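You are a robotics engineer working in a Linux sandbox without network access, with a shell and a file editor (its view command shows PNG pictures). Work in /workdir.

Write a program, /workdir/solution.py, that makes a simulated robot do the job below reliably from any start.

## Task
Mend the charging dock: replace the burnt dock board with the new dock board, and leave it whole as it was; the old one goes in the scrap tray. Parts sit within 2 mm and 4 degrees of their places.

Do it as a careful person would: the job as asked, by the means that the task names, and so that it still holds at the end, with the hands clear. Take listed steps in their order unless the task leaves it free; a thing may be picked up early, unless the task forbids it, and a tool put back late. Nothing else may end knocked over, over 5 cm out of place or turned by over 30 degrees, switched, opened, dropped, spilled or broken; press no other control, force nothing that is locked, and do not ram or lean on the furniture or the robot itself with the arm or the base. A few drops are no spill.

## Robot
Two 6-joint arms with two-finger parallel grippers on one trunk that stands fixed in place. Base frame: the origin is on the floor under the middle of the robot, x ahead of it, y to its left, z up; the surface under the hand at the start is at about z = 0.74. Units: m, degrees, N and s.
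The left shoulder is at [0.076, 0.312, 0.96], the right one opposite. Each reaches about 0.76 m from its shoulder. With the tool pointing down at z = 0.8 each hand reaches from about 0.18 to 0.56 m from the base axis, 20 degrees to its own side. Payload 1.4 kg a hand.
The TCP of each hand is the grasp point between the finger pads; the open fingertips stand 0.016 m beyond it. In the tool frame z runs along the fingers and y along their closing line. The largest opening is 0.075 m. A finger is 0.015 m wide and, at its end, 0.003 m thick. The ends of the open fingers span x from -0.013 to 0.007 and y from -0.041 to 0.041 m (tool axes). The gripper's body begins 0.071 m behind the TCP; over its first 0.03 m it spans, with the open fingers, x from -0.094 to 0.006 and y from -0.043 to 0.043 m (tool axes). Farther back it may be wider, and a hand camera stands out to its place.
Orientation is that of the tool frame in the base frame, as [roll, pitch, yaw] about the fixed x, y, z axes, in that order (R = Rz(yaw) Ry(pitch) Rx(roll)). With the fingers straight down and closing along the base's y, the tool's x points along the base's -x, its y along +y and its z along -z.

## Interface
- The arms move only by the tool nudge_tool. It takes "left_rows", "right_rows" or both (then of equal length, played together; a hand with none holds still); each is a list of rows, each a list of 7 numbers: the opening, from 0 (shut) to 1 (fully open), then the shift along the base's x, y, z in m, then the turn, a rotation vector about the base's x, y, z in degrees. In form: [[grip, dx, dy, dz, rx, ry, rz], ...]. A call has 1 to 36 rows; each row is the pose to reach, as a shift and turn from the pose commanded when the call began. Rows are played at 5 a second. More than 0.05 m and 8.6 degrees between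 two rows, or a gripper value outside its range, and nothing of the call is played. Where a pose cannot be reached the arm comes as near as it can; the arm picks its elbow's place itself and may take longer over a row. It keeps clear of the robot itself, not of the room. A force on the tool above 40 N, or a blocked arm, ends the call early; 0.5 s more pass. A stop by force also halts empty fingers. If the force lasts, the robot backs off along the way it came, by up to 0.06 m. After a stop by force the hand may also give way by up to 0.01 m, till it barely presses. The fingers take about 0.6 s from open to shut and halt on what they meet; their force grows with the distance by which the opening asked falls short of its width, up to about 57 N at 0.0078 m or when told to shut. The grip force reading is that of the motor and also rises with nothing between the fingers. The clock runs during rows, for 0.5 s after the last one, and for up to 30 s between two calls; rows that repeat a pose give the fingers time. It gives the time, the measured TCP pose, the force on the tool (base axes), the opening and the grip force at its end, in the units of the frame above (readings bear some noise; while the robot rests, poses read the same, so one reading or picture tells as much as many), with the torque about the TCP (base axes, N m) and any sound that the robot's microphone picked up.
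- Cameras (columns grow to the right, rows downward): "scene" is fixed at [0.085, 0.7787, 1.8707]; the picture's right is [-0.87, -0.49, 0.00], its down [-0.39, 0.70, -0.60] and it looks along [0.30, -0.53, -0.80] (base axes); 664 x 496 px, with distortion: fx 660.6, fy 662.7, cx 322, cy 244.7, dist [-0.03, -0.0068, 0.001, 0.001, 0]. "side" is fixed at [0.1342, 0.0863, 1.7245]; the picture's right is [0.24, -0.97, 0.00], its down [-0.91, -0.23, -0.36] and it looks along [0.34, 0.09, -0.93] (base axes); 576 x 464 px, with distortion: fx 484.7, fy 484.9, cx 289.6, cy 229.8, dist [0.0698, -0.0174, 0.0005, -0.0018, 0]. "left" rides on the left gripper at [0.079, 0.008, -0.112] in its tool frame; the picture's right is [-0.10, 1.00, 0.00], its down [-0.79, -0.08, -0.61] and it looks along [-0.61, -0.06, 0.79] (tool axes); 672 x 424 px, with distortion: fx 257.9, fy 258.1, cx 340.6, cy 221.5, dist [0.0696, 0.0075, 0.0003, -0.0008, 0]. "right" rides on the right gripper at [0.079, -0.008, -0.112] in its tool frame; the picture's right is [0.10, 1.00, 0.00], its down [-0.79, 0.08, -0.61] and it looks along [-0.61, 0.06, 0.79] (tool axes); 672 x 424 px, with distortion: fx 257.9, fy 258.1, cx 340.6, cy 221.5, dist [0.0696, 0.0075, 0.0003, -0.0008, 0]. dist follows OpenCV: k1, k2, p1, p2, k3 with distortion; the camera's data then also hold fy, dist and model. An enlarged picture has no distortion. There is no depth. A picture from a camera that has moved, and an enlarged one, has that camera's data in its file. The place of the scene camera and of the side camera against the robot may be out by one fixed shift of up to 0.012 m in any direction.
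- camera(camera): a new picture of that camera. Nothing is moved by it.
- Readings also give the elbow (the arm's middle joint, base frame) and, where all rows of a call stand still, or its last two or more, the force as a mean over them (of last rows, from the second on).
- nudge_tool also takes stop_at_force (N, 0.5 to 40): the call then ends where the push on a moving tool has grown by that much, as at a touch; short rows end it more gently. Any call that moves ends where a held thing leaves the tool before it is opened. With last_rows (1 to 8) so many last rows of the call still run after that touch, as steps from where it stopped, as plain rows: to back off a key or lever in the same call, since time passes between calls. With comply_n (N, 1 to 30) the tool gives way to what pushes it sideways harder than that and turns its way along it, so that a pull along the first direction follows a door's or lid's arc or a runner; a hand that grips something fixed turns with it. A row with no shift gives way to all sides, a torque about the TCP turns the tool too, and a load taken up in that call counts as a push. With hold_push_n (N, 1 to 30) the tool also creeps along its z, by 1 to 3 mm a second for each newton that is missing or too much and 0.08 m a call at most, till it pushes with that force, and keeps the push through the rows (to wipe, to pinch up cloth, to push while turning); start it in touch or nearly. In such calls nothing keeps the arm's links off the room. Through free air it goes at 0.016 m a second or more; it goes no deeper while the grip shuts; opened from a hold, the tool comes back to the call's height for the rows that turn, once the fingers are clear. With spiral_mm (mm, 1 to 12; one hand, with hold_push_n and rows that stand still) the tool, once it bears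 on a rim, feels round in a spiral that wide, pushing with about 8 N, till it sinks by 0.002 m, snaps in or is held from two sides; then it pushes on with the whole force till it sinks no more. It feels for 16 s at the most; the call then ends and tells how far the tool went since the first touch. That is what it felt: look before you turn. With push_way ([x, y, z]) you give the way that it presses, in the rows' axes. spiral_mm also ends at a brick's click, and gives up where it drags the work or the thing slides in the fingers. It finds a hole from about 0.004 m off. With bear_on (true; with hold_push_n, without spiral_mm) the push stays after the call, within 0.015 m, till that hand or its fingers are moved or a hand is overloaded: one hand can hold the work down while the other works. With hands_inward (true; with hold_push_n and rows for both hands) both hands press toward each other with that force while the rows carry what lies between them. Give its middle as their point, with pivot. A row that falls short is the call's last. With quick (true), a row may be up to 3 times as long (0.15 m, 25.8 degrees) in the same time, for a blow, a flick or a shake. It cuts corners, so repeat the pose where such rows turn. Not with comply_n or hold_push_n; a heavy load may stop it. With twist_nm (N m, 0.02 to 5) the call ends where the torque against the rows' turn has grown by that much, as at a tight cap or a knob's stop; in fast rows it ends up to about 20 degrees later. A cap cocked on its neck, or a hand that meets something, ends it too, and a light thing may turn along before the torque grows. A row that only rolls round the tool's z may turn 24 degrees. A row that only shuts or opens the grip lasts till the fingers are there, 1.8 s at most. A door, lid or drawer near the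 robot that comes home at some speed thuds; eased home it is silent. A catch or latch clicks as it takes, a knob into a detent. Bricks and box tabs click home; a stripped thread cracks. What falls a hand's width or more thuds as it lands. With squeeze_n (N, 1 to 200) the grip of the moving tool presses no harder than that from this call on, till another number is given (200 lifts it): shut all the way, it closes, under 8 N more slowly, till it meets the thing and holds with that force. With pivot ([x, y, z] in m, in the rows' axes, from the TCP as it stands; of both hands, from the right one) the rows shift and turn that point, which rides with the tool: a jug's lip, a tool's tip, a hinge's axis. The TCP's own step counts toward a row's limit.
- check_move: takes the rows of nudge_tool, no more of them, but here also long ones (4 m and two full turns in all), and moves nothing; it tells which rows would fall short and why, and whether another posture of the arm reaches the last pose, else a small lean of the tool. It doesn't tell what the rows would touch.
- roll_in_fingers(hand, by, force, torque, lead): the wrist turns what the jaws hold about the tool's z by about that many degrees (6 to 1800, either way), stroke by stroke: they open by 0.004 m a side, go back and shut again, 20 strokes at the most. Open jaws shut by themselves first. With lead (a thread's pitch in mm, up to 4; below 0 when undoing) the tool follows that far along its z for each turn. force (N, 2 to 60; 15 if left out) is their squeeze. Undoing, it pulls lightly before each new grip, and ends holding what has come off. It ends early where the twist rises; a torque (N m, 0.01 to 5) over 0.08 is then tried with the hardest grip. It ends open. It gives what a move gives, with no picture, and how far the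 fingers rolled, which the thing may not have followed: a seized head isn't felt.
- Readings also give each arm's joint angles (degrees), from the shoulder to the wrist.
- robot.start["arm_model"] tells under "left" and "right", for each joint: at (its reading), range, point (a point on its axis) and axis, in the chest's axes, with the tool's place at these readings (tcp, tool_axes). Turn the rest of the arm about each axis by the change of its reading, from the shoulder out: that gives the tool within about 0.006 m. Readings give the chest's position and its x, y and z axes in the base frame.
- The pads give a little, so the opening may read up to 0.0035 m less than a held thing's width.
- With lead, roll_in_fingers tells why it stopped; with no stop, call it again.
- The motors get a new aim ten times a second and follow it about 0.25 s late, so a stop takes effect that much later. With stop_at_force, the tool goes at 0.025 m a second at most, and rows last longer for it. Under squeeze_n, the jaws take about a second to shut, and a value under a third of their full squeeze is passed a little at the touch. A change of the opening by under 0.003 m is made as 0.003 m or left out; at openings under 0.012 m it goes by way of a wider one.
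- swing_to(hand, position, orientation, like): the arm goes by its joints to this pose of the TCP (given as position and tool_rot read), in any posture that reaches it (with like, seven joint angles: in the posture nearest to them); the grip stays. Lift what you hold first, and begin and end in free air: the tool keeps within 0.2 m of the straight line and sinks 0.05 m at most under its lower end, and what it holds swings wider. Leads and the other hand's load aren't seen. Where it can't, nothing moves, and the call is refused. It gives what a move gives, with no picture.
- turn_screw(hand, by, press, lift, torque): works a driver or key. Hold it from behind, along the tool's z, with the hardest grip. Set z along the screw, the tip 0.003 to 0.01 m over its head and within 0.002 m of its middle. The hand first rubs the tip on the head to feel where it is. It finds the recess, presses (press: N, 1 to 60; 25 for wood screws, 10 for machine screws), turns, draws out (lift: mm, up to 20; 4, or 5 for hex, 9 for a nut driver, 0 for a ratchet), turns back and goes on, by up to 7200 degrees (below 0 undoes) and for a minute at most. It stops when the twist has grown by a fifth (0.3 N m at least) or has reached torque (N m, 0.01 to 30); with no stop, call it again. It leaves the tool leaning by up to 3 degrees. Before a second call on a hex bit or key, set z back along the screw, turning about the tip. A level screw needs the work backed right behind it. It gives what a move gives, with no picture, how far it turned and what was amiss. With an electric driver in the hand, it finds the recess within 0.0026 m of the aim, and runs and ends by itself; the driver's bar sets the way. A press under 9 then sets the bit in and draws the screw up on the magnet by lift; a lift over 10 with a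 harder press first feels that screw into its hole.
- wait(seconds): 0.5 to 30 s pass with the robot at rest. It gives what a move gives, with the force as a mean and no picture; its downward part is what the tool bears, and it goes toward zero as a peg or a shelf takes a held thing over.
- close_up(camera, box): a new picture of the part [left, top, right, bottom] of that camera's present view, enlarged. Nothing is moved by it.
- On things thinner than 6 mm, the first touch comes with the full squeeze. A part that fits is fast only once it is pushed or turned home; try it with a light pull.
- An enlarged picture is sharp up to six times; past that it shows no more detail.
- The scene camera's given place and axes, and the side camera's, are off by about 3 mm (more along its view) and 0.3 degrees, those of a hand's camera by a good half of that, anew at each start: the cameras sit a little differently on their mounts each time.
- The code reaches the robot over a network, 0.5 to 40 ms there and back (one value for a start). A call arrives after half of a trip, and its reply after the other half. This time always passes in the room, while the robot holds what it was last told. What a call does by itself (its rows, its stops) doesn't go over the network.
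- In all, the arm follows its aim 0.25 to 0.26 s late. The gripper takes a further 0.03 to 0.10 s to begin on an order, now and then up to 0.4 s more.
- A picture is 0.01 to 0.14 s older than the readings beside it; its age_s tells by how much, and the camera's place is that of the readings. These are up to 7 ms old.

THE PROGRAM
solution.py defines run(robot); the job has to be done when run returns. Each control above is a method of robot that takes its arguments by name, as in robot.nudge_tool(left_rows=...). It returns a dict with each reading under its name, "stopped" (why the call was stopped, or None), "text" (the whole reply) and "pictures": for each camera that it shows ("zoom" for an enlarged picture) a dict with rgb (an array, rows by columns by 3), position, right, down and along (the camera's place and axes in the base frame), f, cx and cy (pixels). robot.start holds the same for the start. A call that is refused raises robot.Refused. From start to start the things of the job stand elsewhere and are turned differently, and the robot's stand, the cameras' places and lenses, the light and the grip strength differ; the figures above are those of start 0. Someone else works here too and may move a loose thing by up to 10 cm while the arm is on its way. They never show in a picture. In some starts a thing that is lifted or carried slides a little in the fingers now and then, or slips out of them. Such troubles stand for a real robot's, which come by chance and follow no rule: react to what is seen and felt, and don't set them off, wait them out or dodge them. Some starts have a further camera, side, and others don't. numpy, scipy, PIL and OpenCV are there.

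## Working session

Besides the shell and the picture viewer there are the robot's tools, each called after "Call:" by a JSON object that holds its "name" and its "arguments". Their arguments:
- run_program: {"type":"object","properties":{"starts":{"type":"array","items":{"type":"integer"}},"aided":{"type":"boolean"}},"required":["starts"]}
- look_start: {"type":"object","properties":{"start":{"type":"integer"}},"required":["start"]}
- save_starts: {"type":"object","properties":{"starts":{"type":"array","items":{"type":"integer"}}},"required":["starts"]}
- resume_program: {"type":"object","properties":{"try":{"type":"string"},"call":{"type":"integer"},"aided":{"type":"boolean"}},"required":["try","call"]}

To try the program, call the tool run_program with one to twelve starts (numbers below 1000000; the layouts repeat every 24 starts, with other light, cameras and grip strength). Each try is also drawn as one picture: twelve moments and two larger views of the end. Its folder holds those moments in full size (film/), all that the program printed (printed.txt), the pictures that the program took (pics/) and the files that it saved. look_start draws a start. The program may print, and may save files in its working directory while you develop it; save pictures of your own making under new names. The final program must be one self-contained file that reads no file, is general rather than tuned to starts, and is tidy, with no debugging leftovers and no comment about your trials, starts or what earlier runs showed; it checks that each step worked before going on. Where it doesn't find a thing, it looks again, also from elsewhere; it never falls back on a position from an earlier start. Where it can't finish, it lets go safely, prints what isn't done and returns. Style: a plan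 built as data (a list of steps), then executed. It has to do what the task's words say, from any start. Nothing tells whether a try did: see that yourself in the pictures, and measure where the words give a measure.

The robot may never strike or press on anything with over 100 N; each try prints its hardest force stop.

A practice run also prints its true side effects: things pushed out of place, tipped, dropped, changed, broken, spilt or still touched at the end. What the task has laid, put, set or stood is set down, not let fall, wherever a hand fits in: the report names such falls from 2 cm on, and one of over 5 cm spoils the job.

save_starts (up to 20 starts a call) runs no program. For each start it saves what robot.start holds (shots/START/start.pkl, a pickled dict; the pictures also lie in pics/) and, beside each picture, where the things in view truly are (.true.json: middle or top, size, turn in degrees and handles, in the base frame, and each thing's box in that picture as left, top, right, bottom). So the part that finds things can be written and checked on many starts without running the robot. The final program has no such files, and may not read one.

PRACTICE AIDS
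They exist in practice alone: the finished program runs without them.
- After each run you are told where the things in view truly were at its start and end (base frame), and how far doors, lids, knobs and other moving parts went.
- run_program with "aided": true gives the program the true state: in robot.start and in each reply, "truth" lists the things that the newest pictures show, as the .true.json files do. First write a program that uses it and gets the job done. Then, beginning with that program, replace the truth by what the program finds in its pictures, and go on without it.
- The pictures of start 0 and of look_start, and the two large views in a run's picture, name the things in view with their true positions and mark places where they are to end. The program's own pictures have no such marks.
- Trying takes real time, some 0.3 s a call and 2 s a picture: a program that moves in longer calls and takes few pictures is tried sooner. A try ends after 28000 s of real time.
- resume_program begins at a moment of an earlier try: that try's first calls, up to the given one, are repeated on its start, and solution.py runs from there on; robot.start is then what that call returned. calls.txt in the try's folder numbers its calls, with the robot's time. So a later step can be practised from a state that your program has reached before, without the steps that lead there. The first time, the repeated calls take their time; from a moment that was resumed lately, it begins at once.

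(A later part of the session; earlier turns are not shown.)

View /workdir/runs/030_start43/film.png

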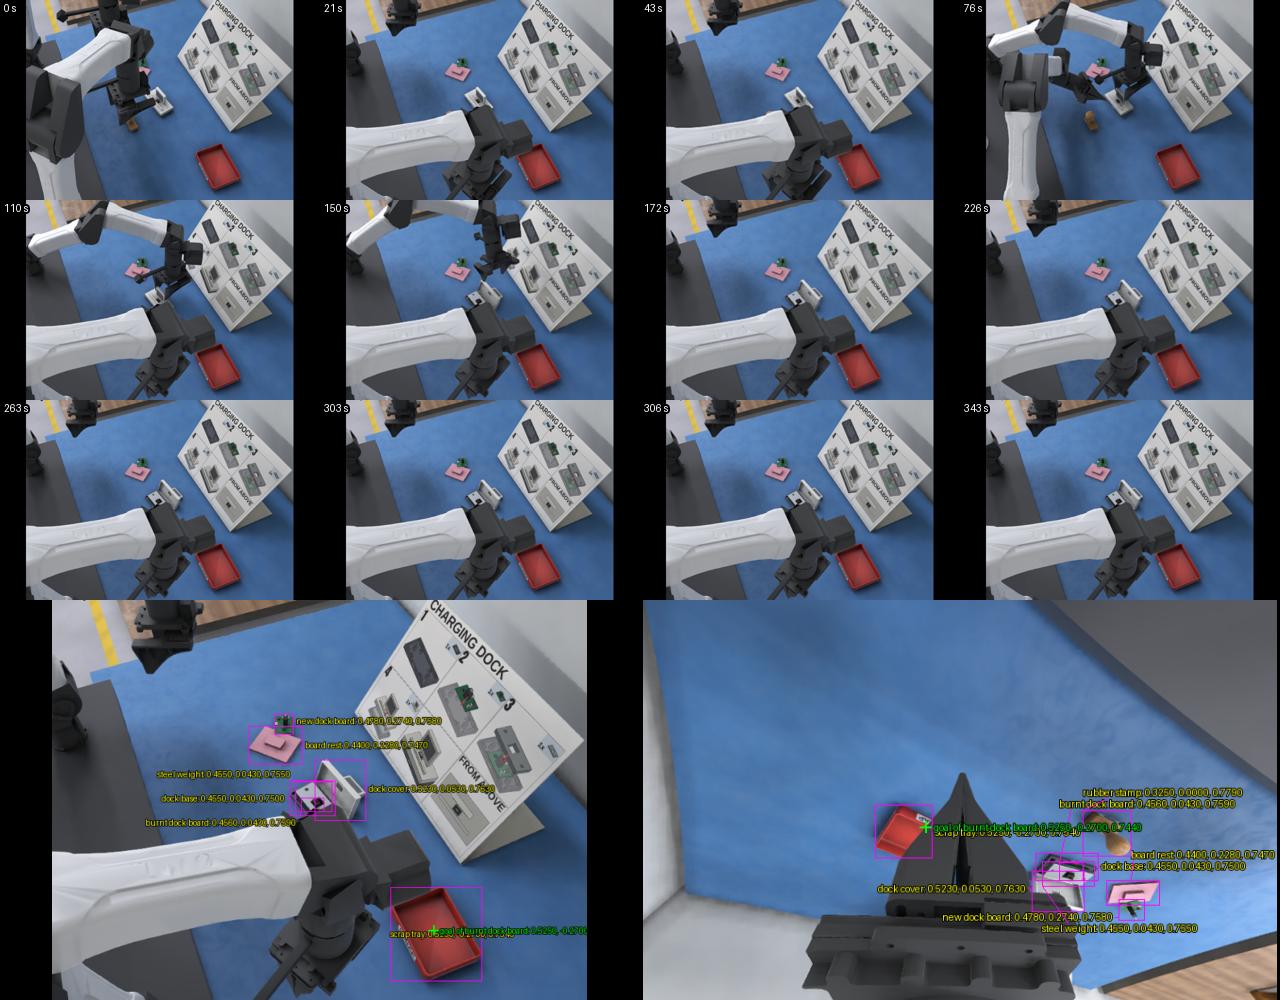

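```bash
cd /workdir && cat src/p5_plan.py
```

```text
# ---------------------------------------------------------------- choosing grips, places and routes

RISE = 38 * MM
TIPS = cuboid((-4.5, 7), (0,), (16,)) * MM
BEAM = np.array([(-0.08, -0.45, TABLE), (0.165, 0.45, 0.86)])
BENCH = ((0.2, 0.8), (-0.45, 0.55))
# A grip's `back` is the way, in the tool's frame, by which the open fingers come free.
Grip = namedtuple('Grip', 'hand pose back width opening squeeze tilt cost strain')
Pull = namedtuple('Pull', 'grip helper path cost')

# Where a thing is held (mm): x and y of the pads, height of the tips, closing direction (degrees), width, opening; and a cost.
TOWER = [(0, -4, 9, 90, 16, 32, 0), (0, -4, 9, 0, 10, 26, 0)]
BACK_REST = [(0, 9.4, 36, 90, 55.6, 75, 0), (0, 9.4, 41, 0, 10.2, 28, 2)]
FLANKS = [(0, 0, 1.8, 0, 42, 60, 0), (0, 0, 1.8, 0, 42, 50, 14), (-28, 0, 1.8, 0, 42, 52, 18), (28, 0, 1.8, 0, 42, 52, 18)]
TILTS = (-12, 0, 8, 16, 24, 32, 39, 45)
HOLDS = {'new board': (TOWER, TILTS, 35), 'burnt board': (TOWER, TILTS, 35), 'cover': (BACK_REST, TILTS, 200),
         'weight': (FLANKS, TILTS[:4], 200)}
# Where a part that has tipped over is held (mm): the point between the pads, closing direction, width, opening, squeeze (N).
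BOARD_EDGES = [((0, a, 0.8), 90, 56, 74, 18) for a in (-12, 12)] + [((a, 0, 0.8), 0, 40, 58, 18) for a in (-17, 17)]
SIDE_HOLDS = {'cover': [((0, 9.4, z), way, width, opening, 200) for z in (34, 44) for way, width, opening in ((90, 55.6, 75), (0, 10.2, 28))],
              'new board': BOARD_EDGES, 'burnt board': BOARD_EDGES}


@lru_cache(None)
def grips(name):
    """All the ways to hold a thing; their strain is what they cost more inside the dock. The whole dock is held by its cover."""
    if name == 'base':
        return [grip._replace(pose=shift(z=SEATS['cover']) @ grip.pose, cost=grip.cost + grip.strain / 4) for grip in grips('cover')]
    holds, tilts, squeeze = HOLDS[name]
    found = []
    for hand, (x, y, height, way, width, opening, cost), flip, tilt in itertools.product(HANDS, holds, (0, 180), tilts):
        R = turn(Z, (way + flip) * DEG) @ DOWN @ turn(Y, -tilt * DEG)
        p = (np.array([x, y, 0]) - R @ (1, 0, 10)) * MM
        p[2] = height * MM - (TIPS @ R[2]).min()
        strain = 0.012 * tilt ** 2 + 10 * abs(x)
        found.append(Grip(hand, pose(R, p), R[2], width * MM, opening * MM, squeeze, tilt, cost + 0.04 * abs(tilt), strain))
    return found


def kind(name, grip):
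    """What grips have in common that differ only in their tilt."""
    return name, grip.hand, grip.opening, *grip.pose[:3, 1].round()


@lru_cache(None)
def side_grips(name):
    """The ways to hold a part that has tipped over."""
    found = []
    for hand, (point, way, width, opening, squeeze), flip, tilt in itertools.product(HANDS, SIDE_HOLDS[name], (0, 180), range(60, 301, 6)):
        R = turn(Z, (way + flip) * DEG) @ DOWN @ turn(Y, -tilt * DEG)
        T = pose(R, (point - R @ (1, 0, 11)) * MM)
        if abs(tilt - 180) > 50 and model(name).distance(apply(T, hand_cloud(hand, opening))).min() > 4 * MM:
            found.append(Grip(hand, T, -Z, width * MM, opening * MM, squeeze, 0, 0, 0))
    return found


@lru_cache(None)
def pulls():
    """Ways, in the dock's frame, for one hand to hold the cover while the other bears on the plug.

    The helper's shut fingers lean in from the front and wedge between the plug's top and the cover's back rest.
    """
    approach = np.array([(0, -60, 24), (0, -25, 13), (0, -9, 8), (0, -1, 5), (0, 0, 0)]) * MM
    found = []
    for grip in grips('base'):
        if grip.tilt > 8 or grip.pose[1, 0] > -0.5:
            continue
        helper = HANDS[grip.hand == 'left']
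        holder = cKDTree(apply(grip.pose, hand_cloud(grip.hand, 55)))
        for lean, cant, yaw, flip in itertools.product((36, 42, 48), (-18, -9, 0, 9, 18), (-10, 0, 10), (0, 180)):
            R = turn(Z, yaw * DEG) @ turn(Y, cant * DEG) @ turn(X, lean * DEG) @ turn(Z, flip * DEG) @ DOWN
            end = cuboid((-4.5, 7), (-3, 3), (16,)) @ R.T
            edge = end[np.argsort(end @ R[:, 1] * R[2, 1])[:2]].mean(0)
            path = pose(R, np.array([-edge[0], 3.5 - end[:, 1].max(), 31.7 + 0.06 * abs(cant) + 0.07 * abs(yaw) - edge[2]]) * MM + approach)
            gap = holder.query(apply(path[2:], hand_cloud(helper, 0)))[0].min()
            if gap > 6 * MM:
                cost = grip.cost + 0.25 * max(0, 14 - gap / MM) + 0.04 * (lean - 36) + 0.03 * abs(cant) + 0.07 * abs(yaw)
                found.append(Pull(grip, helper, path, cost))
    return found


def cheapest(estimates, exact, most=150):
    """The option of least exact cost, as (cost, index, detail); an estimate never exceeds the exact cost."""
    best = (np.inf, None, None)
    for i in np.argsort(estimates)[:most]:
        if estimates[i] >= best[0]:
            break
        costs = exact(i)
        if costs.min() < best[0]:
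            best = (costs.min(), i, costs.argmin())
    return best


def cramped(room):
    """The cost of coming within so many degrees of a joint's limit."""
    return np.where(room > 4, 0.1 * np.maximum(20 - room, 0), np.inf)


def crowded(gap):
    return np.where(gap > 0, 0.2 * np.maximum(30 - gap / MM, 0) + 2 * np.maximum(7 - gap / MM, 0), np.inf)


def apart(one, other):
    """For two bodies, or stacks of them, the least distance between the arm of either and the whole of the other."""
    gaps = []
    for (P, radii), (Q, sizes) in ((one, other), (other, one)):
        gaps.append((norm(P[..., radii > 0, None, :] - Q[..., None, ::2, :]) - radii[radii > 0, None] - sizes[::2]).min((-1, -2)))
    return np.minimum(*gaps)


def remoteness(poses, T):
    return 7 * norm(poses[:, :3, 3] - T[:3, 3]) + 0.6 * np.abs(wrap(heading(poses) - heading(T)))


def refined(arm, keys, step, most_turn=5 * DEG):
    """Joint angles through these key ones, in small steps."""
    T = arm.forward(keys)
    moves = between(T[:-1], T[1:])
    need = np.max([norm(moves[:, :3]) / step, norm(moves[:, 3:]) / most_turn, np.abs(np.diff(keys, axis=0)).max(1) / most_turn], 0)
    marks = np.r_[0, np.cumsum(need + 1e-6)]
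    at = np.linspace(0, marks[-1], math.ceil(marks[-1]) + 1)
    return np.stack([np.interp(at, marks, joint) for joint in keys.T], 1)


class Planner:
    CELL = 0.005

    def __init__(self, world):
        self.world, self.failures = world, Counter()
        self.cells = np.stack(np.meshgrid(*(np.arange(low, high, self.CELL) for low, high in BENCH), [TABLE], indexing='ij'), -1)[:, :, 0]
        self.foreign = np.zeros(self.cells.shape[:2], bool)

    def room(self, hand, T):
        arm = self.world.arms[hand]
        q, room = arm.solve(T)
        return np.minimum(room, arm.room(q - self.world.value[hand]))

    def aim(self, hand, T, forces):
        """The joint angles that the arm is told, for its tool to press upward with these forces at a pose."""
        q = self.posture(hand, T)
        return q - self.world.value[hand] + self.world.arms[hand].give(q, forces[:, None] * Z)

    def posture(self, hand, T):
        """True joint angles for a pose, kept within the limits."""
        arm = self.world.arms[hand]
        low, high = arm.limits.T + self.world.value[hand]
        return np.clip(arm.solve(T)[0], low + 2 * DEG, high - 2 * DEG)

    def body(self, hand, q=None, opening=None):
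        """Points and radii of a hand and its arm: as it stands with its load, or empty with these joints and opening."""
        world, load = self.world, []
        q = world.joints[hand] + world.value[hand] if q is None else q
        if opening is None:
            opening = world.opening[hand]
            load = [apply(inv(world.at(hand)) @ world.at(name), model(name).cloud) for name in world.within(hand)]
        cloud = np.vstack([hand_cloud(hand, 5 * round(opening / MM / 5))] + load)
        centres, radii = world.arms[hand].balls(q)
        P = np.concatenate([apply(world.arms[hand].forward(q), cloud), centres[..., 5:, :]], -2)
        return P, np.r_[np.zeros(len(cloud)), radii[5:]]

    def gaps(self, body, skip=(), other=None, floor=20 * MM):
        """For each posture of a body, its least distance from the things, the room and another body."""
        P, radii = body
        gap = np.minimum(P[..., 2] - TABLE + floor, norm(np.maximum(np.maximum(BEAM[0] - P, P - BEAM[1]), 0)))
        for name in self.world.things():
            if name not in skip:
                gap = np.minimum(gap, model(name).distance(apply(inv(self.world.at(name)), P), 0.04 + 0.04 * (name == 'leaflet')))
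        if other:
            Q, sizes = other
            gap = np.minimum(gap, cKDTree(Q[sizes == 0]).query(P, distance_upper_bound=0.08)[0])
            for centre, size in zip(Q[sizes > 0], sizes[sizes > 0]):
                gap = np.minimum(gap, norm(P - centre) - size + 10 * MM)
        return (gap - radii).min(-1)

    def route(self, hand, goal):
        """True joint angles along a free way to a pose: up, across and down, and low if a thing is carried."""
        world, arm = self.world, self.world.arms[hand]
        start, end = world.joints[hand] + world.value[hand], self.posture(hand, goal)
        A, M, B = arm.forward(np.array([start, (start + end) / 2, end]))
        across, load = unit(np.cross(Z, B[:3, 3] - A[:3, 3])), world.within(hand)
        options = []
        for level, side in itertools.product((0, 0.07, 0.09, 0.11, 0.13, 0.16, 0.2, 0.25), np.arange(-4, 5) * 0.045):
            a, b = (shift(z=max(TABLE + level - T[2, 3], 0)) @ T for T in (A, B))
            vias = np.array([a, pose(M[:3, :3], (a[:3, 3] + b[:3, 3]) / 2 + side * across), b])
            length = norm(np.diff([T[:3, 3] for T in (A, *vias, B)], axis=0)).sum()
            options.append((length + 3 * level * bool(load), vias))
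        other, best = self.body(HANDS[hand == 'left']), (np.inf, None, None)
        for cost, vias in sorted(options, key=lambda option: option[0]):
            if cost < best[0]:
                path = refined(arm, np.vstack([start, self.posture(hand, vias), end]), 0.02)
                gap = self.gaps(self.body(hand, path), load, other, 5 * MM)
                way = np.r_[0, np.cumsum(norm(np.diff(arm.forward(path)[:, :3, 3], axis=0)))]
                need = np.minimum(25 * MM, np.minimum(gap[0] + 0.3 * way, gap[-1] + 0.3 * (way[-1] - way)))
                lack = max((need - gap).max() - 2 * MM, 0)
                best = min(best, (cost + 80 * lack, lack, path), key=lambda option: option[0])
        if best[1] > 14 * MM:
            raise Mishap(f'the {hand} hand has no free way')
        return best[2][1:]

    def reach_costs(self, ways, poses):
        """What it costs the arms to hold a thing at each pose in each way, and a little above."""
        costs = np.full((len(poses), len(ways)), np.inf)
        for i, grip in enumerate(ways):
            T, corners = poses @ grip.pose, np.vstack(hand_pieces(grip.hand, grip.opening))
            clear = (T[:, 2, :3] @ corners.T + T[:, 2, 3:] - TABLE + 0.12 * corners[:, 2]).min(1) > 0
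            T = T[clear]
            lean = np.maximum(np.arccos(np.clip(-T[:, 2, 2], -1, 1)) / DEG - 46, 0)
            costs[clear, i] = 0.3 * lean + cramped(np.minimum(self.room(grip.hand, T), self.room(grip.hand, raised(T, RISE))))
        return costs

    def with_crowding(self, costs, ways, place, skip):
        """Add to the ways' costs what it costs to get the hand in among the other things."""
        costs = costs.copy()
        for i in np.flatnonzero(np.isfinite(costs)):
            hand = ways[i].hand
            costs[i] += crowded(self.gaps(self.body(hand, self.posture(hand, place @ ways[i].pose), ways[i].opening), skip))
        return costs

    def vantage(self, name):
        """An empty hand and a pose from which its camera sees a thing from close by; no hand if it is out of reach."""
        P = apply(self.world.at(name), model(name).hull)
        x, y = P[:, :2].mean(0)
        place = flat(x, y, math.atan2(y, x), P[:, 2].max() + 0.012)
        ways = [grip for grip in grips('cover') if not self.world.within(grip.hand)]
        costs = self.with_crowding(self.reach_costs(ways, place[None])[0] + [grip.cost for grip in ways], ways, place, ())
        if not np.isfinite(costs).any():
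            return None, None
        return ways[costs.argmin()].hand, place @ ways[costs.argmin()].pose

    def free_spots(self, name, area=((0.26, 0.6), (-0.25, 0.5)), yaws=np.arange(12) * math.pi / 6, step=0.02, tipped=(0, 0)):
        """Poses on the table where the thing has room, and what each costs for being near other things."""
        def cell(P):
            index = ((P[..., :2] - self.cells[0, 0, :2]) / self.CELL).round().astype(int)
            return tuple(np.moveaxis(np.clip(index, 0, np.array(self.foreign.shape) - 1), -1, 0))

        world, taken = self.world, self.foreign.astype(np.uint8)
        for other in set(world.things()) - set(world.within(name)):
            outline = np.stack(cell(apply(world.at(other), model(other).corners))[::-1], 1)
            cv2.fillConvexPoly(taken, cv2.convexHull(outline.astype(np.int32)), 1)
        distance = cv2.distanceTransform(1 - taken, cv2.DIST_L2, 5) * self.CELL
        x, y, yaw = (a.ravel() for a in np.meshgrid(*(np.arange(low, high, step) for low, high in area), yaws))
        poses, lying = flat(x, y, yaw), attitude(name, tipped)
        gap = distance[cell(apply(poses, sparse(apply(lying, model(name).cloud) * (1, 1, 0), 0.015)))].min(1)
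        return poses[gap > 0.02] @ lying, 70 * np.maximum(0.08 - gap[gap > 0.02], 0)

    def tipping(self, name):
        """How a part has tipped over, as it lies or as it was picked up; (0, 0) if it has not."""
        world = self.world
        up = -world.value[name][2, :3] if world.parent[name] in HANDS else world.at(name)[2, :3]
        if up[2] > math.cos(53 * DEG):
            return 0, 0
        return max(TIPPED.get(name, [(0, 0)]), key=lambda degrees: attitude(name, degrees)[2, :3] @ up)

    def righted(self, name):
        """Poses on the table from which a tipped part settles on its foot, and their costs."""
        poses, prices = [], []
        for share in np.linspace(0.05, 0.3 if name == 'cover' else 0.4, 4):
            spots, fees = self.free_spots(name, step=0.04, tipped=share * np.array(self.tipping(name)))
            poses.append(spots)
            prices.append(fees + 20 * share + 7 * norm(spots[:, :3, 3] - self.world.at(name)[:3, 3]))
        return np.concatenate(poses), np.concatenate(prices)

    def leg(self, name, goals, prices, seat=None):
        """How to move a thing towards the best goal: a grip, whether it gets there, and the goal or a place on the way."""
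        world = self.world
        here, own, tipped = world.at(name), world.within(name), self.tipping(name)
        ways = list(side_grips(name) if any(tipped) else grips(name))
        skip_here, skip_there = (own + world.within('base') * (parent == 'base') for parent in (world.parent[name], seat))
        if world.parent[name] in HANDS:
            hand = world.parent[name]
            nearest = min((g for g in ways if g.hand == hand), key=lambda g: norm(between(g.pose, inv(world.value[name]))))
            ways.append(nearest._replace(pose=inv(world.value[name])))
            first = np.r_[np.full(len(ways) - 1, np.inf), 0]
        else:
            first = self.with_crowding(self.reach_costs(ways, here[None])[0], ways, here, skip_here)
            first += [8 * max(self.failures[kind(name, grip)] - 1, 0) for grip in ways]
        if not np.isfinite(first).any():
            raise Mishap(f'no hand can get at the {name}')
        own_cost, strain = np.array([(grip.cost, grip.strain) for grip in ways]).T
        first += own_cost + strain * (world.parent[name] == 'base')
        last = self.reach_costs(ways, goals) + prices[:, None] + strain * (seat == 'base')
        direct, goal, way = cheapest((first + last).min(1), lambda i: self.with_crowding(first + last[i], ways, goals[i], skip_there))
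        relay = 5.0
        if direct < first.min() + last.min() + relay:
            return ways[way], True, goals[goal]
        last = own_cost + np.min([self.with_crowding(last[i], ways, goals[i], skip_there) for i in np.argsort(last.min(1))[:12]], 0)
        spots, fees = self.free_spots(name, tipped=tipped)
        target = goals[np.argmin(prices), :3, 3]
        fees = 0.5 * fees + 3 * (norm(spots[:, :3, 3] - here[:3, 3]) + 2 * norm(spots[:, :3, 3] - target))
        between_costs, far = self.reach_costs(ways, spots), 40.0

        def by_way_of(i):
            costs = self.with_crowding(between_costs[i] + np.where(np.isfinite(np.minimum(first, last)), 0, np.inf), ways, spots[i], own)
            return first + costs + fees[i] + min((costs + last).min(), far)

        estimates = (first + between_costs).min(1) + fees + np.minimum((between_costs + last).min(1), far)
        total, spot, first_way = cheapest(estimates, by_way_of, 80)
        if direct <= total + relay and goal is not None:
            return ways[way], True, goals[goal]
        if spot is None:
            raise Mishap(f'there is no place to take the {name} to')
        return ways[first_way], False, spots[spot]

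    def pull_estimates(self, docks):
        """What each way to pull the cover costs the arms at each pose of the dock."""
        ways, held = pulls(), {}
        costs = np.zeros((len(docks), len(ways)))
        for i, way in enumerate(ways):
            key = way.grip.hand, way.grip.tilt
            if key not in held:
                held[key] = self.reach_costs([way.grip], docks)[:, 0]
            costs[:, i] = way.cost + held[key] + cramped(self.room(way.helper, docks[:, None] @ way.path[::2]).min(1) - 3)
        return costs

    def best_pull(self, dock, estimates, most=12):
        """The cost and the way of the best pull at a pose of the dock."""
        def exact(i):
            way, skip = pulls()[i], self.world.within('base')
            hand, grip, path = way.grip.hand, dock @ way.grip.pose, dock @ way.path[::2]
            holder = self.body(hand, self.posture(hand, grip), way.grip.opening)
            helper = self.body(way.helper, self.posture(way.helper, path), 0.0)
            among = crowded(self.gaps(holder, skip)) + crowded(self.gaps(helper, skip).min()) + crowded(apart(holder, helper).min())
            aims = self.aim(hand, grip, np.array([0, 9, 18])), self.aim(way.helper, path[-1], np.array([-2, -11, -20]))
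            close = apart(self.body(hand, aims[0], way.grip.opening), self.body(way.helper, aims[1], 0.0)).min()
            weak = self.world.arms[hand].room(aims[0][-1]), self.world.arms[way.helper].room(aims[1][-1])
            return np.array([estimates[i] + among + 0.4 * max(32 - close / MM, 0) + 0.3 * np.maximum(6 - np.array(weak), 0).sum()])

        cost, i, _ = cheapest(estimates, exact, most)
        return cost, None if i is None else pulls()[i]

    def work_places(self):
        """Poses of the dock where the cover can be pulled and each part seated, with their costs; the present one first."""
        here = self.world.at('base')
        docks, prices = self.free_spots('base', ((0.34, 0.5), (-0.2, 0.3)), np.radians(np.arange(-180, 1, 15)), 0.03)
        docks = np.concatenate([here[None], docks])
        prices = np.r_[0, 0.5 * prices] + remoteness(docks, here)
        for part in ('new board', 'weight', 'cover'):
            strain = [grip.cost + grip.strain for grip in grips(part)]
            prices += (self.reach_costs(grips(part), docks @ shift(z=SEATS[part])) + strain).min(1)
        estimates = self.pull_estimates(docks)
        order = np.r_[0, 1 + np.argsort((prices + estimates.min(1))[1:])]
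        keep, costs = [], []
        for i in order[:250]:
            if len(keep) < 25 or min(costs) > prices[i] + estimates[i].min():
                keep.append(i)
                costs.append(prices[i] + self.best_pull(docks[i], estimates[i], 6)[0])
        return docks[keep], np.array(costs)
```

```bash
cd /workdir && sed -n 1,336p src/p1_shapes.py | cut -c1-200
```

```text
# ---------------------------------------------------------------- models of the things

AROUND = unit(np.array([d for d in itertools.product((-1, 0, 1), repeat=3) if any(d)], float))

# Mean and spread of (brightness, blue over red, green) against the table's own, in log units.
MATERIALS = {
    'table': ((-0.05, 0.0, 0.0), (0.5, 0.16, 0.1)),
    'white': ((0.45, -0.62, -0.02), (0.33, 0.17, 0.08)),
    'steel': ((0.3, -0.57, -0.03), (0.4, 0.16, 0.08)),
    'grey': ((-0.2, -0.53, -0.04), (0.36, 0.15, 0.08)),
    'black': ((-0.7, -0.62, -0.03), (0.36, 0.18, 0.09)),
    'brown': ((-0.6, -0.86, 0.0), (0.4, 0.2, 0.14)),
    'green': ((-0.25, -0.4, 0.4), (0.42, 0.2, 0.2)),
    'wood': ((0.0, -1.22, 0.02), (0.42, 0.22, 0.09)),
    'red': ((-0.25, -1.55, -0.42), (0.45, 0.38, 0.16)),
    'pink': ((0.4, -0.85, -0.2), (0.4, 0.17, 0.08)),
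    'paper': ((0.3, -0.71, -0.01), (0.55, 0.14, 0.08)),
}
MATERIAL = {name: i for i, name in enumerate(MATERIALS)}


def cuboid(x, y, z):
    return np.array(list(itertools.product(x, y, z)), float)


def grown(corners, margin):
    return (corners[:, None] + margin * AROUND).reshape(-1, 3)


def sparse(P, spacing):
    return P[np.sort(np.unique(np.floor(P / spacing + 0.37), axis=0, return_index=True)[1])]


class Solid:
    """A convex body."""

    def __init__(self, corners):
        hull = ConvexHull(corners)
        self.corners, self.triangles = corners[hull.vertices], corners[hull.simplices]
        self.normals = np.unique(hull.equations[:, :3].round(5) + 0.0, axis=0)
        self.offsets = (corners @ self.normals.T).max(0)
        self.bevels = np.unique(np.vstack([self.normals, AROUND.round(5)]), axis=0)
        self.reach = (corners @ self.bevels.T).max(0)
        self.low, self.high = corners.min(0), corners.max(0)

    def distance(self, P):
        return (P @ self.bevels.T - self.reach).max(-1)

    def surface(self, spacing):
        points = [self.corners]
        for tri in self.triangles:
            n = int(norm(tri - np.roll(tri, 1, 0)).max() / spacing) + 2
            points.append(np.array([(i, j, n - i - j) for i in range(n + 1) for j in range(n + 1 - i)]) @ tri / n)
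        return np.vstack(points)


class Shape:
    """A thing as solids, points on its edges and spots of colour. It is drawn up in mm."""

    def __init__(self, grain=5.0, ground=('table',)):
        self.grain, self.ground = grain, tuple(MATERIAL[name] for name in ground)
        self.solids, self.edges, self.spots = [], np.zeros((0, 16)), np.zeros((0, 7))

    def solid(self, corners, material=None):
        solid = Solid(np.array(corners, float) * MM)
        self.solids.append(solid)
        if material:
            P = solid.surface(0.6 * self.grain * MM)
            depth = P @ solid.normals.T - solid.offsets
            spots = np.c_[P, solid.normals[depth.argmax(1)], np.full(len(P), MATERIAL[material])]
            self.spots = np.vstack([self.spots, sparse(spots[np.sort(depth)[:, -2] < -0.6 * MM], self.grain * MM)])

    def paint(self, x, y, z, material):
        low, high = np.transpose([x, y, z]) * MM
        self.spots[((self.spots[:, :3] >= low) & (self.spots[:, :3] <= high)).all(1), 6] = MATERIAL[material]

    def edge(self, a, b, faces=(Z, Z), weight=1.0, radius=0.0, crease=1.0, owner=-1):
        """An edge between two faces; `crease` is how well it shows where both faces are in view."""
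        a, b = np.array(a, float), np.array(b, float)
        length, along = norm(b - a), unit(b - a)
        end = min(radius + 0.7, 0.3 * length)
        n = max(1, round((length - 2 * end) / (0.3 * self.grain)))
        P = a + (end + (np.arange(n)[:, None] + 0.5) / n * (length - 2 * end)) * along
        rest = np.tile([*along, *faces[0], *faces[1], radius * MM, weight, crease, owner], (n, 1))
        self.edges = np.vstack([self.edges, np.c_[P * MM, rest]])

    def outline(self, corners, normal=Z, weight=1.0):
        for a, b in zip(corners, corners[1:] + corners[:1]):
            self.edge(a, b, (normal, normal), weight)

    def rectangle(self, x, y, z, weight=1.0):
        self.outline([(x[0], y[0], z), (x[1], y[0], z), (x[1], y[1], z), (x[0], y[1], z)], Z, weight)

    def label(self, x, y, z, weight=1.0):
        self.outline([(-x, y, z[0]), (x, y, z[0]), (x, y, z[1]), (-x, y, z[1])], -Y, weight)

    def ring(self, x, y, z, radius, weight=1.0):
        angles = np.linspace(0, 2 * math.pi, max(8, round(4 * radius)), endpoint=False)
        self.outline([(x + radius * math.cos(a), y + radius * math.sin(a), z) for a in angles], Z, weight)

    def wires(self, x, y, z, weight=1.0, radius=0.0, crease=1.0, foot=0.5, owner=-1):
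        """The twelve edges of a box; those at its foot count `foot` times as much."""
        limits = np.sort(np.array([x, y, z], float))
        for (i, j, k), sj, sk in itertools.product(((0, 1, 2), (1, 0, 2), (2, 0, 1)), (0, 1), (0, 1)):
            ends = np.zeros((2, 3))
            ends[:, i], ends[:, j], ends[:, k] = limits[i], limits[j, sj], limits[k, sk]
            faces = np.eye(3)[[j, k]] * [[2 * sj - 1], [2 * sk - 1]]
            if k == 2 and sk == 0:
                self.edge(*ends, faces, weight * foot, owner=owner)
            else:
                self.edge(*ends, faces, weight, radius, crease, owner)

    def block(self, x, y, z, material, **look):
        self.wires(x, y, z, owner=len(self.solids), **look)
        self.solid(cuboid(x, y, z), material)

    def frame(self, x, y, z, inner_x, inner_y, material):
        """The solids of a box with an opening through it from above."""
        for i in (0, 1):
            self.solid(cuboid(x, (y[i], inner_y[i]), z), material)
            self.solid(cuboid((x[i], inner_x[i]), y, z), material)

    def finish(self):
        most = max(len(s.normals) for s in self.solids)
        pad = [np.arange(most) % len(s.normals) for s in self.solids]
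        self.normals = np.array([s.normals[i] for s, i in zip(self.solids, pad)])
        self.offsets = np.array([s.offsets[i] for s, i in zip(self.solids, pad)])
        corners = np.vstack([s.corners for s in self.solids])
        self.hull = Solid(corners).corners
        self.low, self.high = corners.min(0), corners.max(0)
        self.corners = cuboid(*np.transpose([self.low, self.high]))
        gap = self.grain * MM
        self.spots = self.spots[self.distance(self.spots[:, :3] + 0.5 * MM * self.spots[:, 3:6]) > 0.2 * MM]
        self.cloud = sparse(np.vstack([corners] + [s.surface(1.5 * gap) for s in self.solids]), 1.5 * gap)
        halo = grown(sparse(np.vstack([corners] + [s.surface(gap) for s in self.solids]), gap), gap)
        halo[:, 2] = np.maximum(halo[:, 2], 0)
        self.halo = sparse(halo[self.distance(halo) > 0.85 * gap], 1.2 * gap)
        return self

    def distance(self, P, far=0.1):
        """How far the points lie from the thing; beyond `far`, from its bounding box."""
        out = norm(np.maximum(np.maximum(self.low - P, P - self.high), 0))
        near = out < far
        Q, best = P[near], np.full(near.sum(), np.inf)
        for solid in self.solids:
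            best = np.minimum(best, solid.distance(Q))
        out[near] = best
        return out

    def hides(self, P, eye, owner=None, margin=-0.15 * MM):
        """Which of the lines from the points to the eye pass through the thing."""
        normals = self.normals.reshape(-1, 3).T
        layout = (len(P),) + self.offsets.shape
        rate = ((eye - P) @ normals).reshape(layout)
        share = (self.offsets + margin - (P @ normals).reshape(layout)) / np.where(rate == 0, 1e-12, rate)
        hit = np.where(rate < 0, share, 0).max(2) < np.where(rate >= 0, share, 1).min(2)
        if owner is not None:
            hit &= np.arange(len(self.solids)) != owner[:, None]
        return hit.any(1)

    def edges_from(self, eye):
        """Points, directions and weights of the edges that show from the eye."""
        P, along, A, B = (self.edges[:, i:i + 3] for i in (0, 3, 6, 9))
        radius, weight, crease, owner = self.edges[:, 12:].T
        view = unit(eye - P)
        a, b = (A * view).sum(1), (B * view).sum(1)
        across = unit(np.cross(along, view))
        both = (a > 0) & (b > 0)
        out = np.where(both[:, None], unit(A + B), np.sign((across * (A + B)).sum(1))[:, None] * across)
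        P = P + radius[:, None] * (out - A - B)
        weight = weight * np.where(both, crease, 1.0) * norm(np.cross(along, view))
        keep = (np.maximum(a, b) > 0.08) & (weight > 0.05)
        keep[keep] = ~self.hides(P[keep], eye, owner[keep])
        return P[keep], along[keep], weight[keep]

    def spots_from(self, eye):
        """Points, materials and apparent areas of the spots that show from the eye."""
        facing = (unit(eye - self.spots[:, :3]) * self.spots[:, 3:6]).sum(1)
        keep = facing > 0.2
        keep[keep] = ~self.hides(self.spots[keep, :3], eye)
        return self.spots[keep, :3], self.spots[keep, 6].astype(int), facing[keep] * self.grain ** 2


def base_shape():
    s = Shape()
    s.frame((-56, 56), (-29, 29), (0, 10.2), (-53.7, 53.7), (-26.7, 26.7), 'grey')
    s.solid(cuboid((-56, 56), (-29, 29), (0, 2.4)), 'grey')
    s.wires((-56, 56), (-29, 29), (0, 10.2))
    s.rectangle((-53.7, 53.7), (-26.7, 26.7), 10.2)
    s.label(7.1, -29, (2.7, 7.8), 2)
    for a in (-1, 1):
        s.block((51.1 * a, 52.4 * a), (-18, 18), (2.4, 13.9), None, weight=0.4, foot=0)
        s.solid(cuboid((34 * a, 42 * a), (-4, 4), (2.4, 11.4)))
        s.solid(cuboid((36.5 * a, 39.5 * a), (-1.5, 1.5), (11.4, 20.3)))
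        s.ring(38 * a, 0, 11.6, 5.5, 0.7)
        s.ring(38 * a, 0, 20.3, 1.6, 0.7)
        for b in (-1, 1):
            s.block((35 * a, 45 * a), (24.1 * b, 26.3 * b), (2.4, 13.9), None, weight=0.4, foot=0)
            s.rectangle((29.4 * a, 30.3 * a), (14.4 * b, 22.3 * b), 9, 0.4)
            s.rectangle((22.4 * a, 29.4 * a), (21.4 * b, 22.3 * b), 9, 0.4)
            s.ring(23 * a, 15 * b, 4.6, 2.4, 0.7)
    return s.finish()


def board_shape(burnt):
    s = Shape(4, ('table', 'pink', 'red'))
    s.block((-28, 28), (-20, 20), (0, 1.6), 'green')
    if burnt:
        s.paint((-28, -2), (-14, 13), (0, 2), 'brown')
    s.block((-8, 8), (-9, 1), (1.6, 22), 'brown' if burnt else 'black', radius=0.8, crease=0.2, foot=0.7)
    s.block((-4, 4), (-5.2, -2.8), (22, 28.6), 'brown' if burnt else 'steel', radius=0.8, crease=0.5, foot=0)
    s.block((-4.4, 4.4), (13, 20), (1.6, 4.8), 'white', radius=0.8, crease=0, foot=0.3)
    s.block((14, 21), (7, 14), (1.6, 5), 'grey', radius=0.5, crease=0)
    s.block((-21, -13), (-5, 3), (1.6, 3), 'black', crease=0, weight=0.3 if burnt else 1)
    for y in (-9, 0):
        s.solid(cuboid((16.7, 21.3), (y - 2.3, y + 2.3), (1.6, 6.2)), 'green')
        s.paint((16, 22), (y - 3, y + 3), (6.1, 6.3), 'white')
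        s.ring(19, y, 6.2, 3.1)
    return s.finish()


def weight_shape():
    s = Shape()
    s.frame((-47, 47), (-21, 21), (0, 8), (-9.6, 9.6), (-10.6, 10.6), 'steel')
    s.wires((-47, 47), (-21, 21), (0, 8), foot=0.4)
    s.rectangle((-9.6, 9.6), (-10.6, 10.6), 8)
    for x in (-38, 38):
        s.ring(x, 0, 8, 3.5, 1.5)
    return s.finish()


def cover_shape():
    s = Shape()
    s.frame((-56, 56), (-29, 29), (0, 10.4), (-53.7, 53.7), (-26.7, 26.7), 'white')
    s.frame((-56, 56), (-29, 29), (10.4, 12.4), (-9, 9), (-10, 2), 'white')
    s.wires((-56, 56), (-29, 29), (0, 12.4), foot=0.8)
    s.rectangle((-9, 9), (-10, 2), 12.4)
    s.block((-27.8, 27.8), (4.3, 14.5), (12.4, 61.7), 'white', radius=1.8, crease=0, foot=0, weight=0.7)
    s.block((-43.5, 43.5), (-16.7, -12), (12.4, 18.2), 'white', radius=0.5, crease=0, foot=0, weight=0.2)
    s.label(22, 3.7, (23.8, 56))
    s.paint((-22, 22), (3, 5), (23.8, 56), 'grey')
    return s.finish()


def tray_shape():
    s = Shape(7)
    s.frame((-65, 65), (-50, 50), (0, 28), (-62, 62), (-47, 47), 'red')
    s.solid(cuboid((-65, 65), (-50, 50), (0, 4)), 'red')
    for a in (-1, 1):
        s.edge((-56, 50 * a, 28), (56, 50 * a, 28), (Z, a * Y), radius=1.2, crease=0.3, owner=(a + 1))
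        s.edge((65 * a, -41, 28), (65 * a, 41, 28), (Z, a * X), radius=1.2, crease=0.3, owner=(a + 2))
        s.edge((-54, 49 * a, 0), (54, 49 * a, 0), (-Z, a * Y), weight=0.4, owner=(a + 1))
    return s.finish()


def rest_shape():
    s = Shape(6)
    s.block((-45, 45), (-36, 36), (0, 5.5), 'pink')
    s.block((-19, 19), (-13, 13), (5.5, 14), 'pink', weight=0.6)
    return s.finish()


def stamp_shape():
    s = Shape()
    s.block((-31, 31), (-16, 16), (0, 16), 'wood', radius=2.8, crease=0.2, foot=0.2)
    s.solid(cuboid((-7, 7), (-7, 7), (16, 50)), 'wood')
    s.solid(cuboid((-14, 14), (-14, 14), (50, 78)))
    knob = unit(AROUND[AROUND[:, 2] > -0.1])
    s.spots = np.vstack([s.spots, np.c_[(knob * 16.5 + (0, 0, 62)) * MM, knob, np.full(len(knob), MATERIAL['wood'])]])
    return s.finish()


def leaflet_shape():
    s = Shape(18)
    sheet = [(-210, -96.5, 0), (210, -96.5, 0), (210, 37.5, 265), (-210, 37.5, 265)]
    s.solid(sheet + [(x, y + 2, z) for x, y, z in sheet], 'paper')
    s.solid([(x, y, z) for x in (-205, 205) for y, z in ((-90, 0), (96, 0), (-5, 170))], 'paper')
    s.outline(sheet, unit(np.array([0, -265, 134.0])))
    return s.finish()


# Height of each part's foot over the base's, when it is in its seat.
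SEATS = {'burnt board': 4.4 * MM, 'new board': 4.4 * MM, 'weight': 11.4 * MM, 'cover': 10.2 * MM}
DRAWINGS = {'leaflet': leaflet_shape, 'tray': tray_shape, 'rest': rest_shape, 'stamp': stamp_shape,
            'base': base_shape, 'cover': cover_shape, 'weight': weight_shape,
            'new board': lambda: board_shape(False), 'burnt board': lambda: board_shape(True)}
# How far (degrees, about its x and y) a part may have tipped over when it lies at rest.
TIPPED = {'cover': ((-106, 0), (124, 0), (0, 120), (0, -120)),
          **dict.fromkeys(('new board', 'burnt board'), ((117, 0), (-129, 0), (0, 130), (0, -130)))}


@lru_cache(None)
def model(name):
    return DRAWINGS[name]()


def attitude(name, degrees):
    """The pose of a thing that is tipped so far about its x and y, and touches level ground round the origin."""
    R = twist(np.r_[0, 0, 0, degrees, 0] * DEG)[:3, :3]
    P = model(name).hull @ R.T
    return pose(R, -np.r_[(P.min(0) + P.max(0))[:2] / 2, P[:, 2].min()])


def fingertip_shape(opening):
    """The outline of the fingertips as the hand's camera sees them, in the tool frame."""
    s = Shape(3)
    half = opening / MM / 2
    for a in (-1, 1):
        inner, outer = a * (half + 0.2), a * (half + 3.05)
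        s.edge((6.2, outer, 14.5), (6.2, a * (half + 6.55), -5), (X, X))
        s.edge((6.2, inner, 15.5), (6.2, outer, 15.5), (X, X), 3)
        s.edge((5.2, inner, 15.5), (-4.6, inner, 15.5), (X, X))
        s.edge((-4.6, inner, 15.5), (-18.3, inner, 0), (X, X))
    return s.edges[:, :3], s.edges[:, 3:6], s.edges[:, 13]


def hand_pieces(hand, opening):
    """Corners of the gripper's convex pieces in the tool frame: fingers and body, then wrist and camera."""
    profiles = [[(7, 16, 3), (-4.5, 16, 3), (-26, -7, 7), (7, -7, 7)],
                [(7, -7, 7), (-26, -7, 7), (-52, -29, 15), (-52, -62, 24), (7, -62, 27), (7, -50, 27)],
                [(-52, -29, 15), (-92, -44, 22), (-92, -62, 22), (-52, -62, 24)]]
    pieces = [[(x, a * (opening / MM / 2 + y), z) for x, z, thickness in profile for y in (0, thickness)]
              for profile in profiles for a in (-1, 1)]
    side = 8 if hand == 'left' else -8
    pieces += [cuboid((-94, 8), (-43, 43), (-80, -62)), cuboid((-94, -73), (-15, 15), (-102, -80)),
               [(30 * math.cos(a) - 44, 30 * math.sin(a), z) for a in np.arange(10) * math.pi / 5 for z in (-170, -80)],
               cuboid((-15, 75), (side - 5, side + 5), (-122, -112)), cuboid((72, 99), (side - 11, side + 11), (-133, -105))]
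    return [np.array(piece, float) * MM for piece in pieces]


@lru_cache(None)
def hand_cloud(hand, opening_mm):
    solids = [Solid(piece) for piece in hand_pieces(hand, opening_mm * MM)]
    return np.vstack([sparse(solid.surface(size * MM), size * MM) for solid, size in zip(solids, (6, 6) + (12,) * 9)])
```

```bash
cd /workdir && ls runs/030_start43/*.pkl && cat t25.py | head -40
```

```text
runs/030_start43/case01.pkl
runs/030_start43/case02.pkl
runs/030_start43/case03.pkl
runs/030_start43/case04.pkl
runs/030_start43/case05.pkl
runs/030_start43/case06.pkl
runs/030_start43/fits.pkl
import pickle, sys
from solution import *
np.set_printoptions(precision=1, suppress=True, linewidth=200)
c = pickle.load(open('runs/025_start47/case06.pkl','rb'))
w = World(c['start']); w.P, w.value, w.parent, w.joints, w.opening = c['P'], c['value'], c['parent'], c['joints'], c['opening']
print(c['name'], w.parent)
T = flat(.324,.321,29.9*DEG, TABLE+.0304) @ pose(turn(X,-105.6*DEG))
w.put('cover', None, T, spread(1,1))
p = Planner(w); print(p.tipping('cover'))
poses, prices = p.righted('cover')
g, last, place = p.leg('cover', poses, prices)
print(g.hand, g.width, last, T @ g.pose)
w.opening['left']=.075
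goal = raised(T @ g.pose, RISE+.02)
path = p.route('left', goal)
print('limits', w.arms['left'].limits/DEG, 'err', w.value['left']/DEG)
for q in path[::2].tolist()+[path[-1]]:
    q=np.array(q); B=p.body('left', q); F=w.arms['left'].forward(q)
    print(q/DEG, F[:3,3]*1000, 'z', F[:3,2], p.gaps(B,(),p.body('right'),0)*1000)
```

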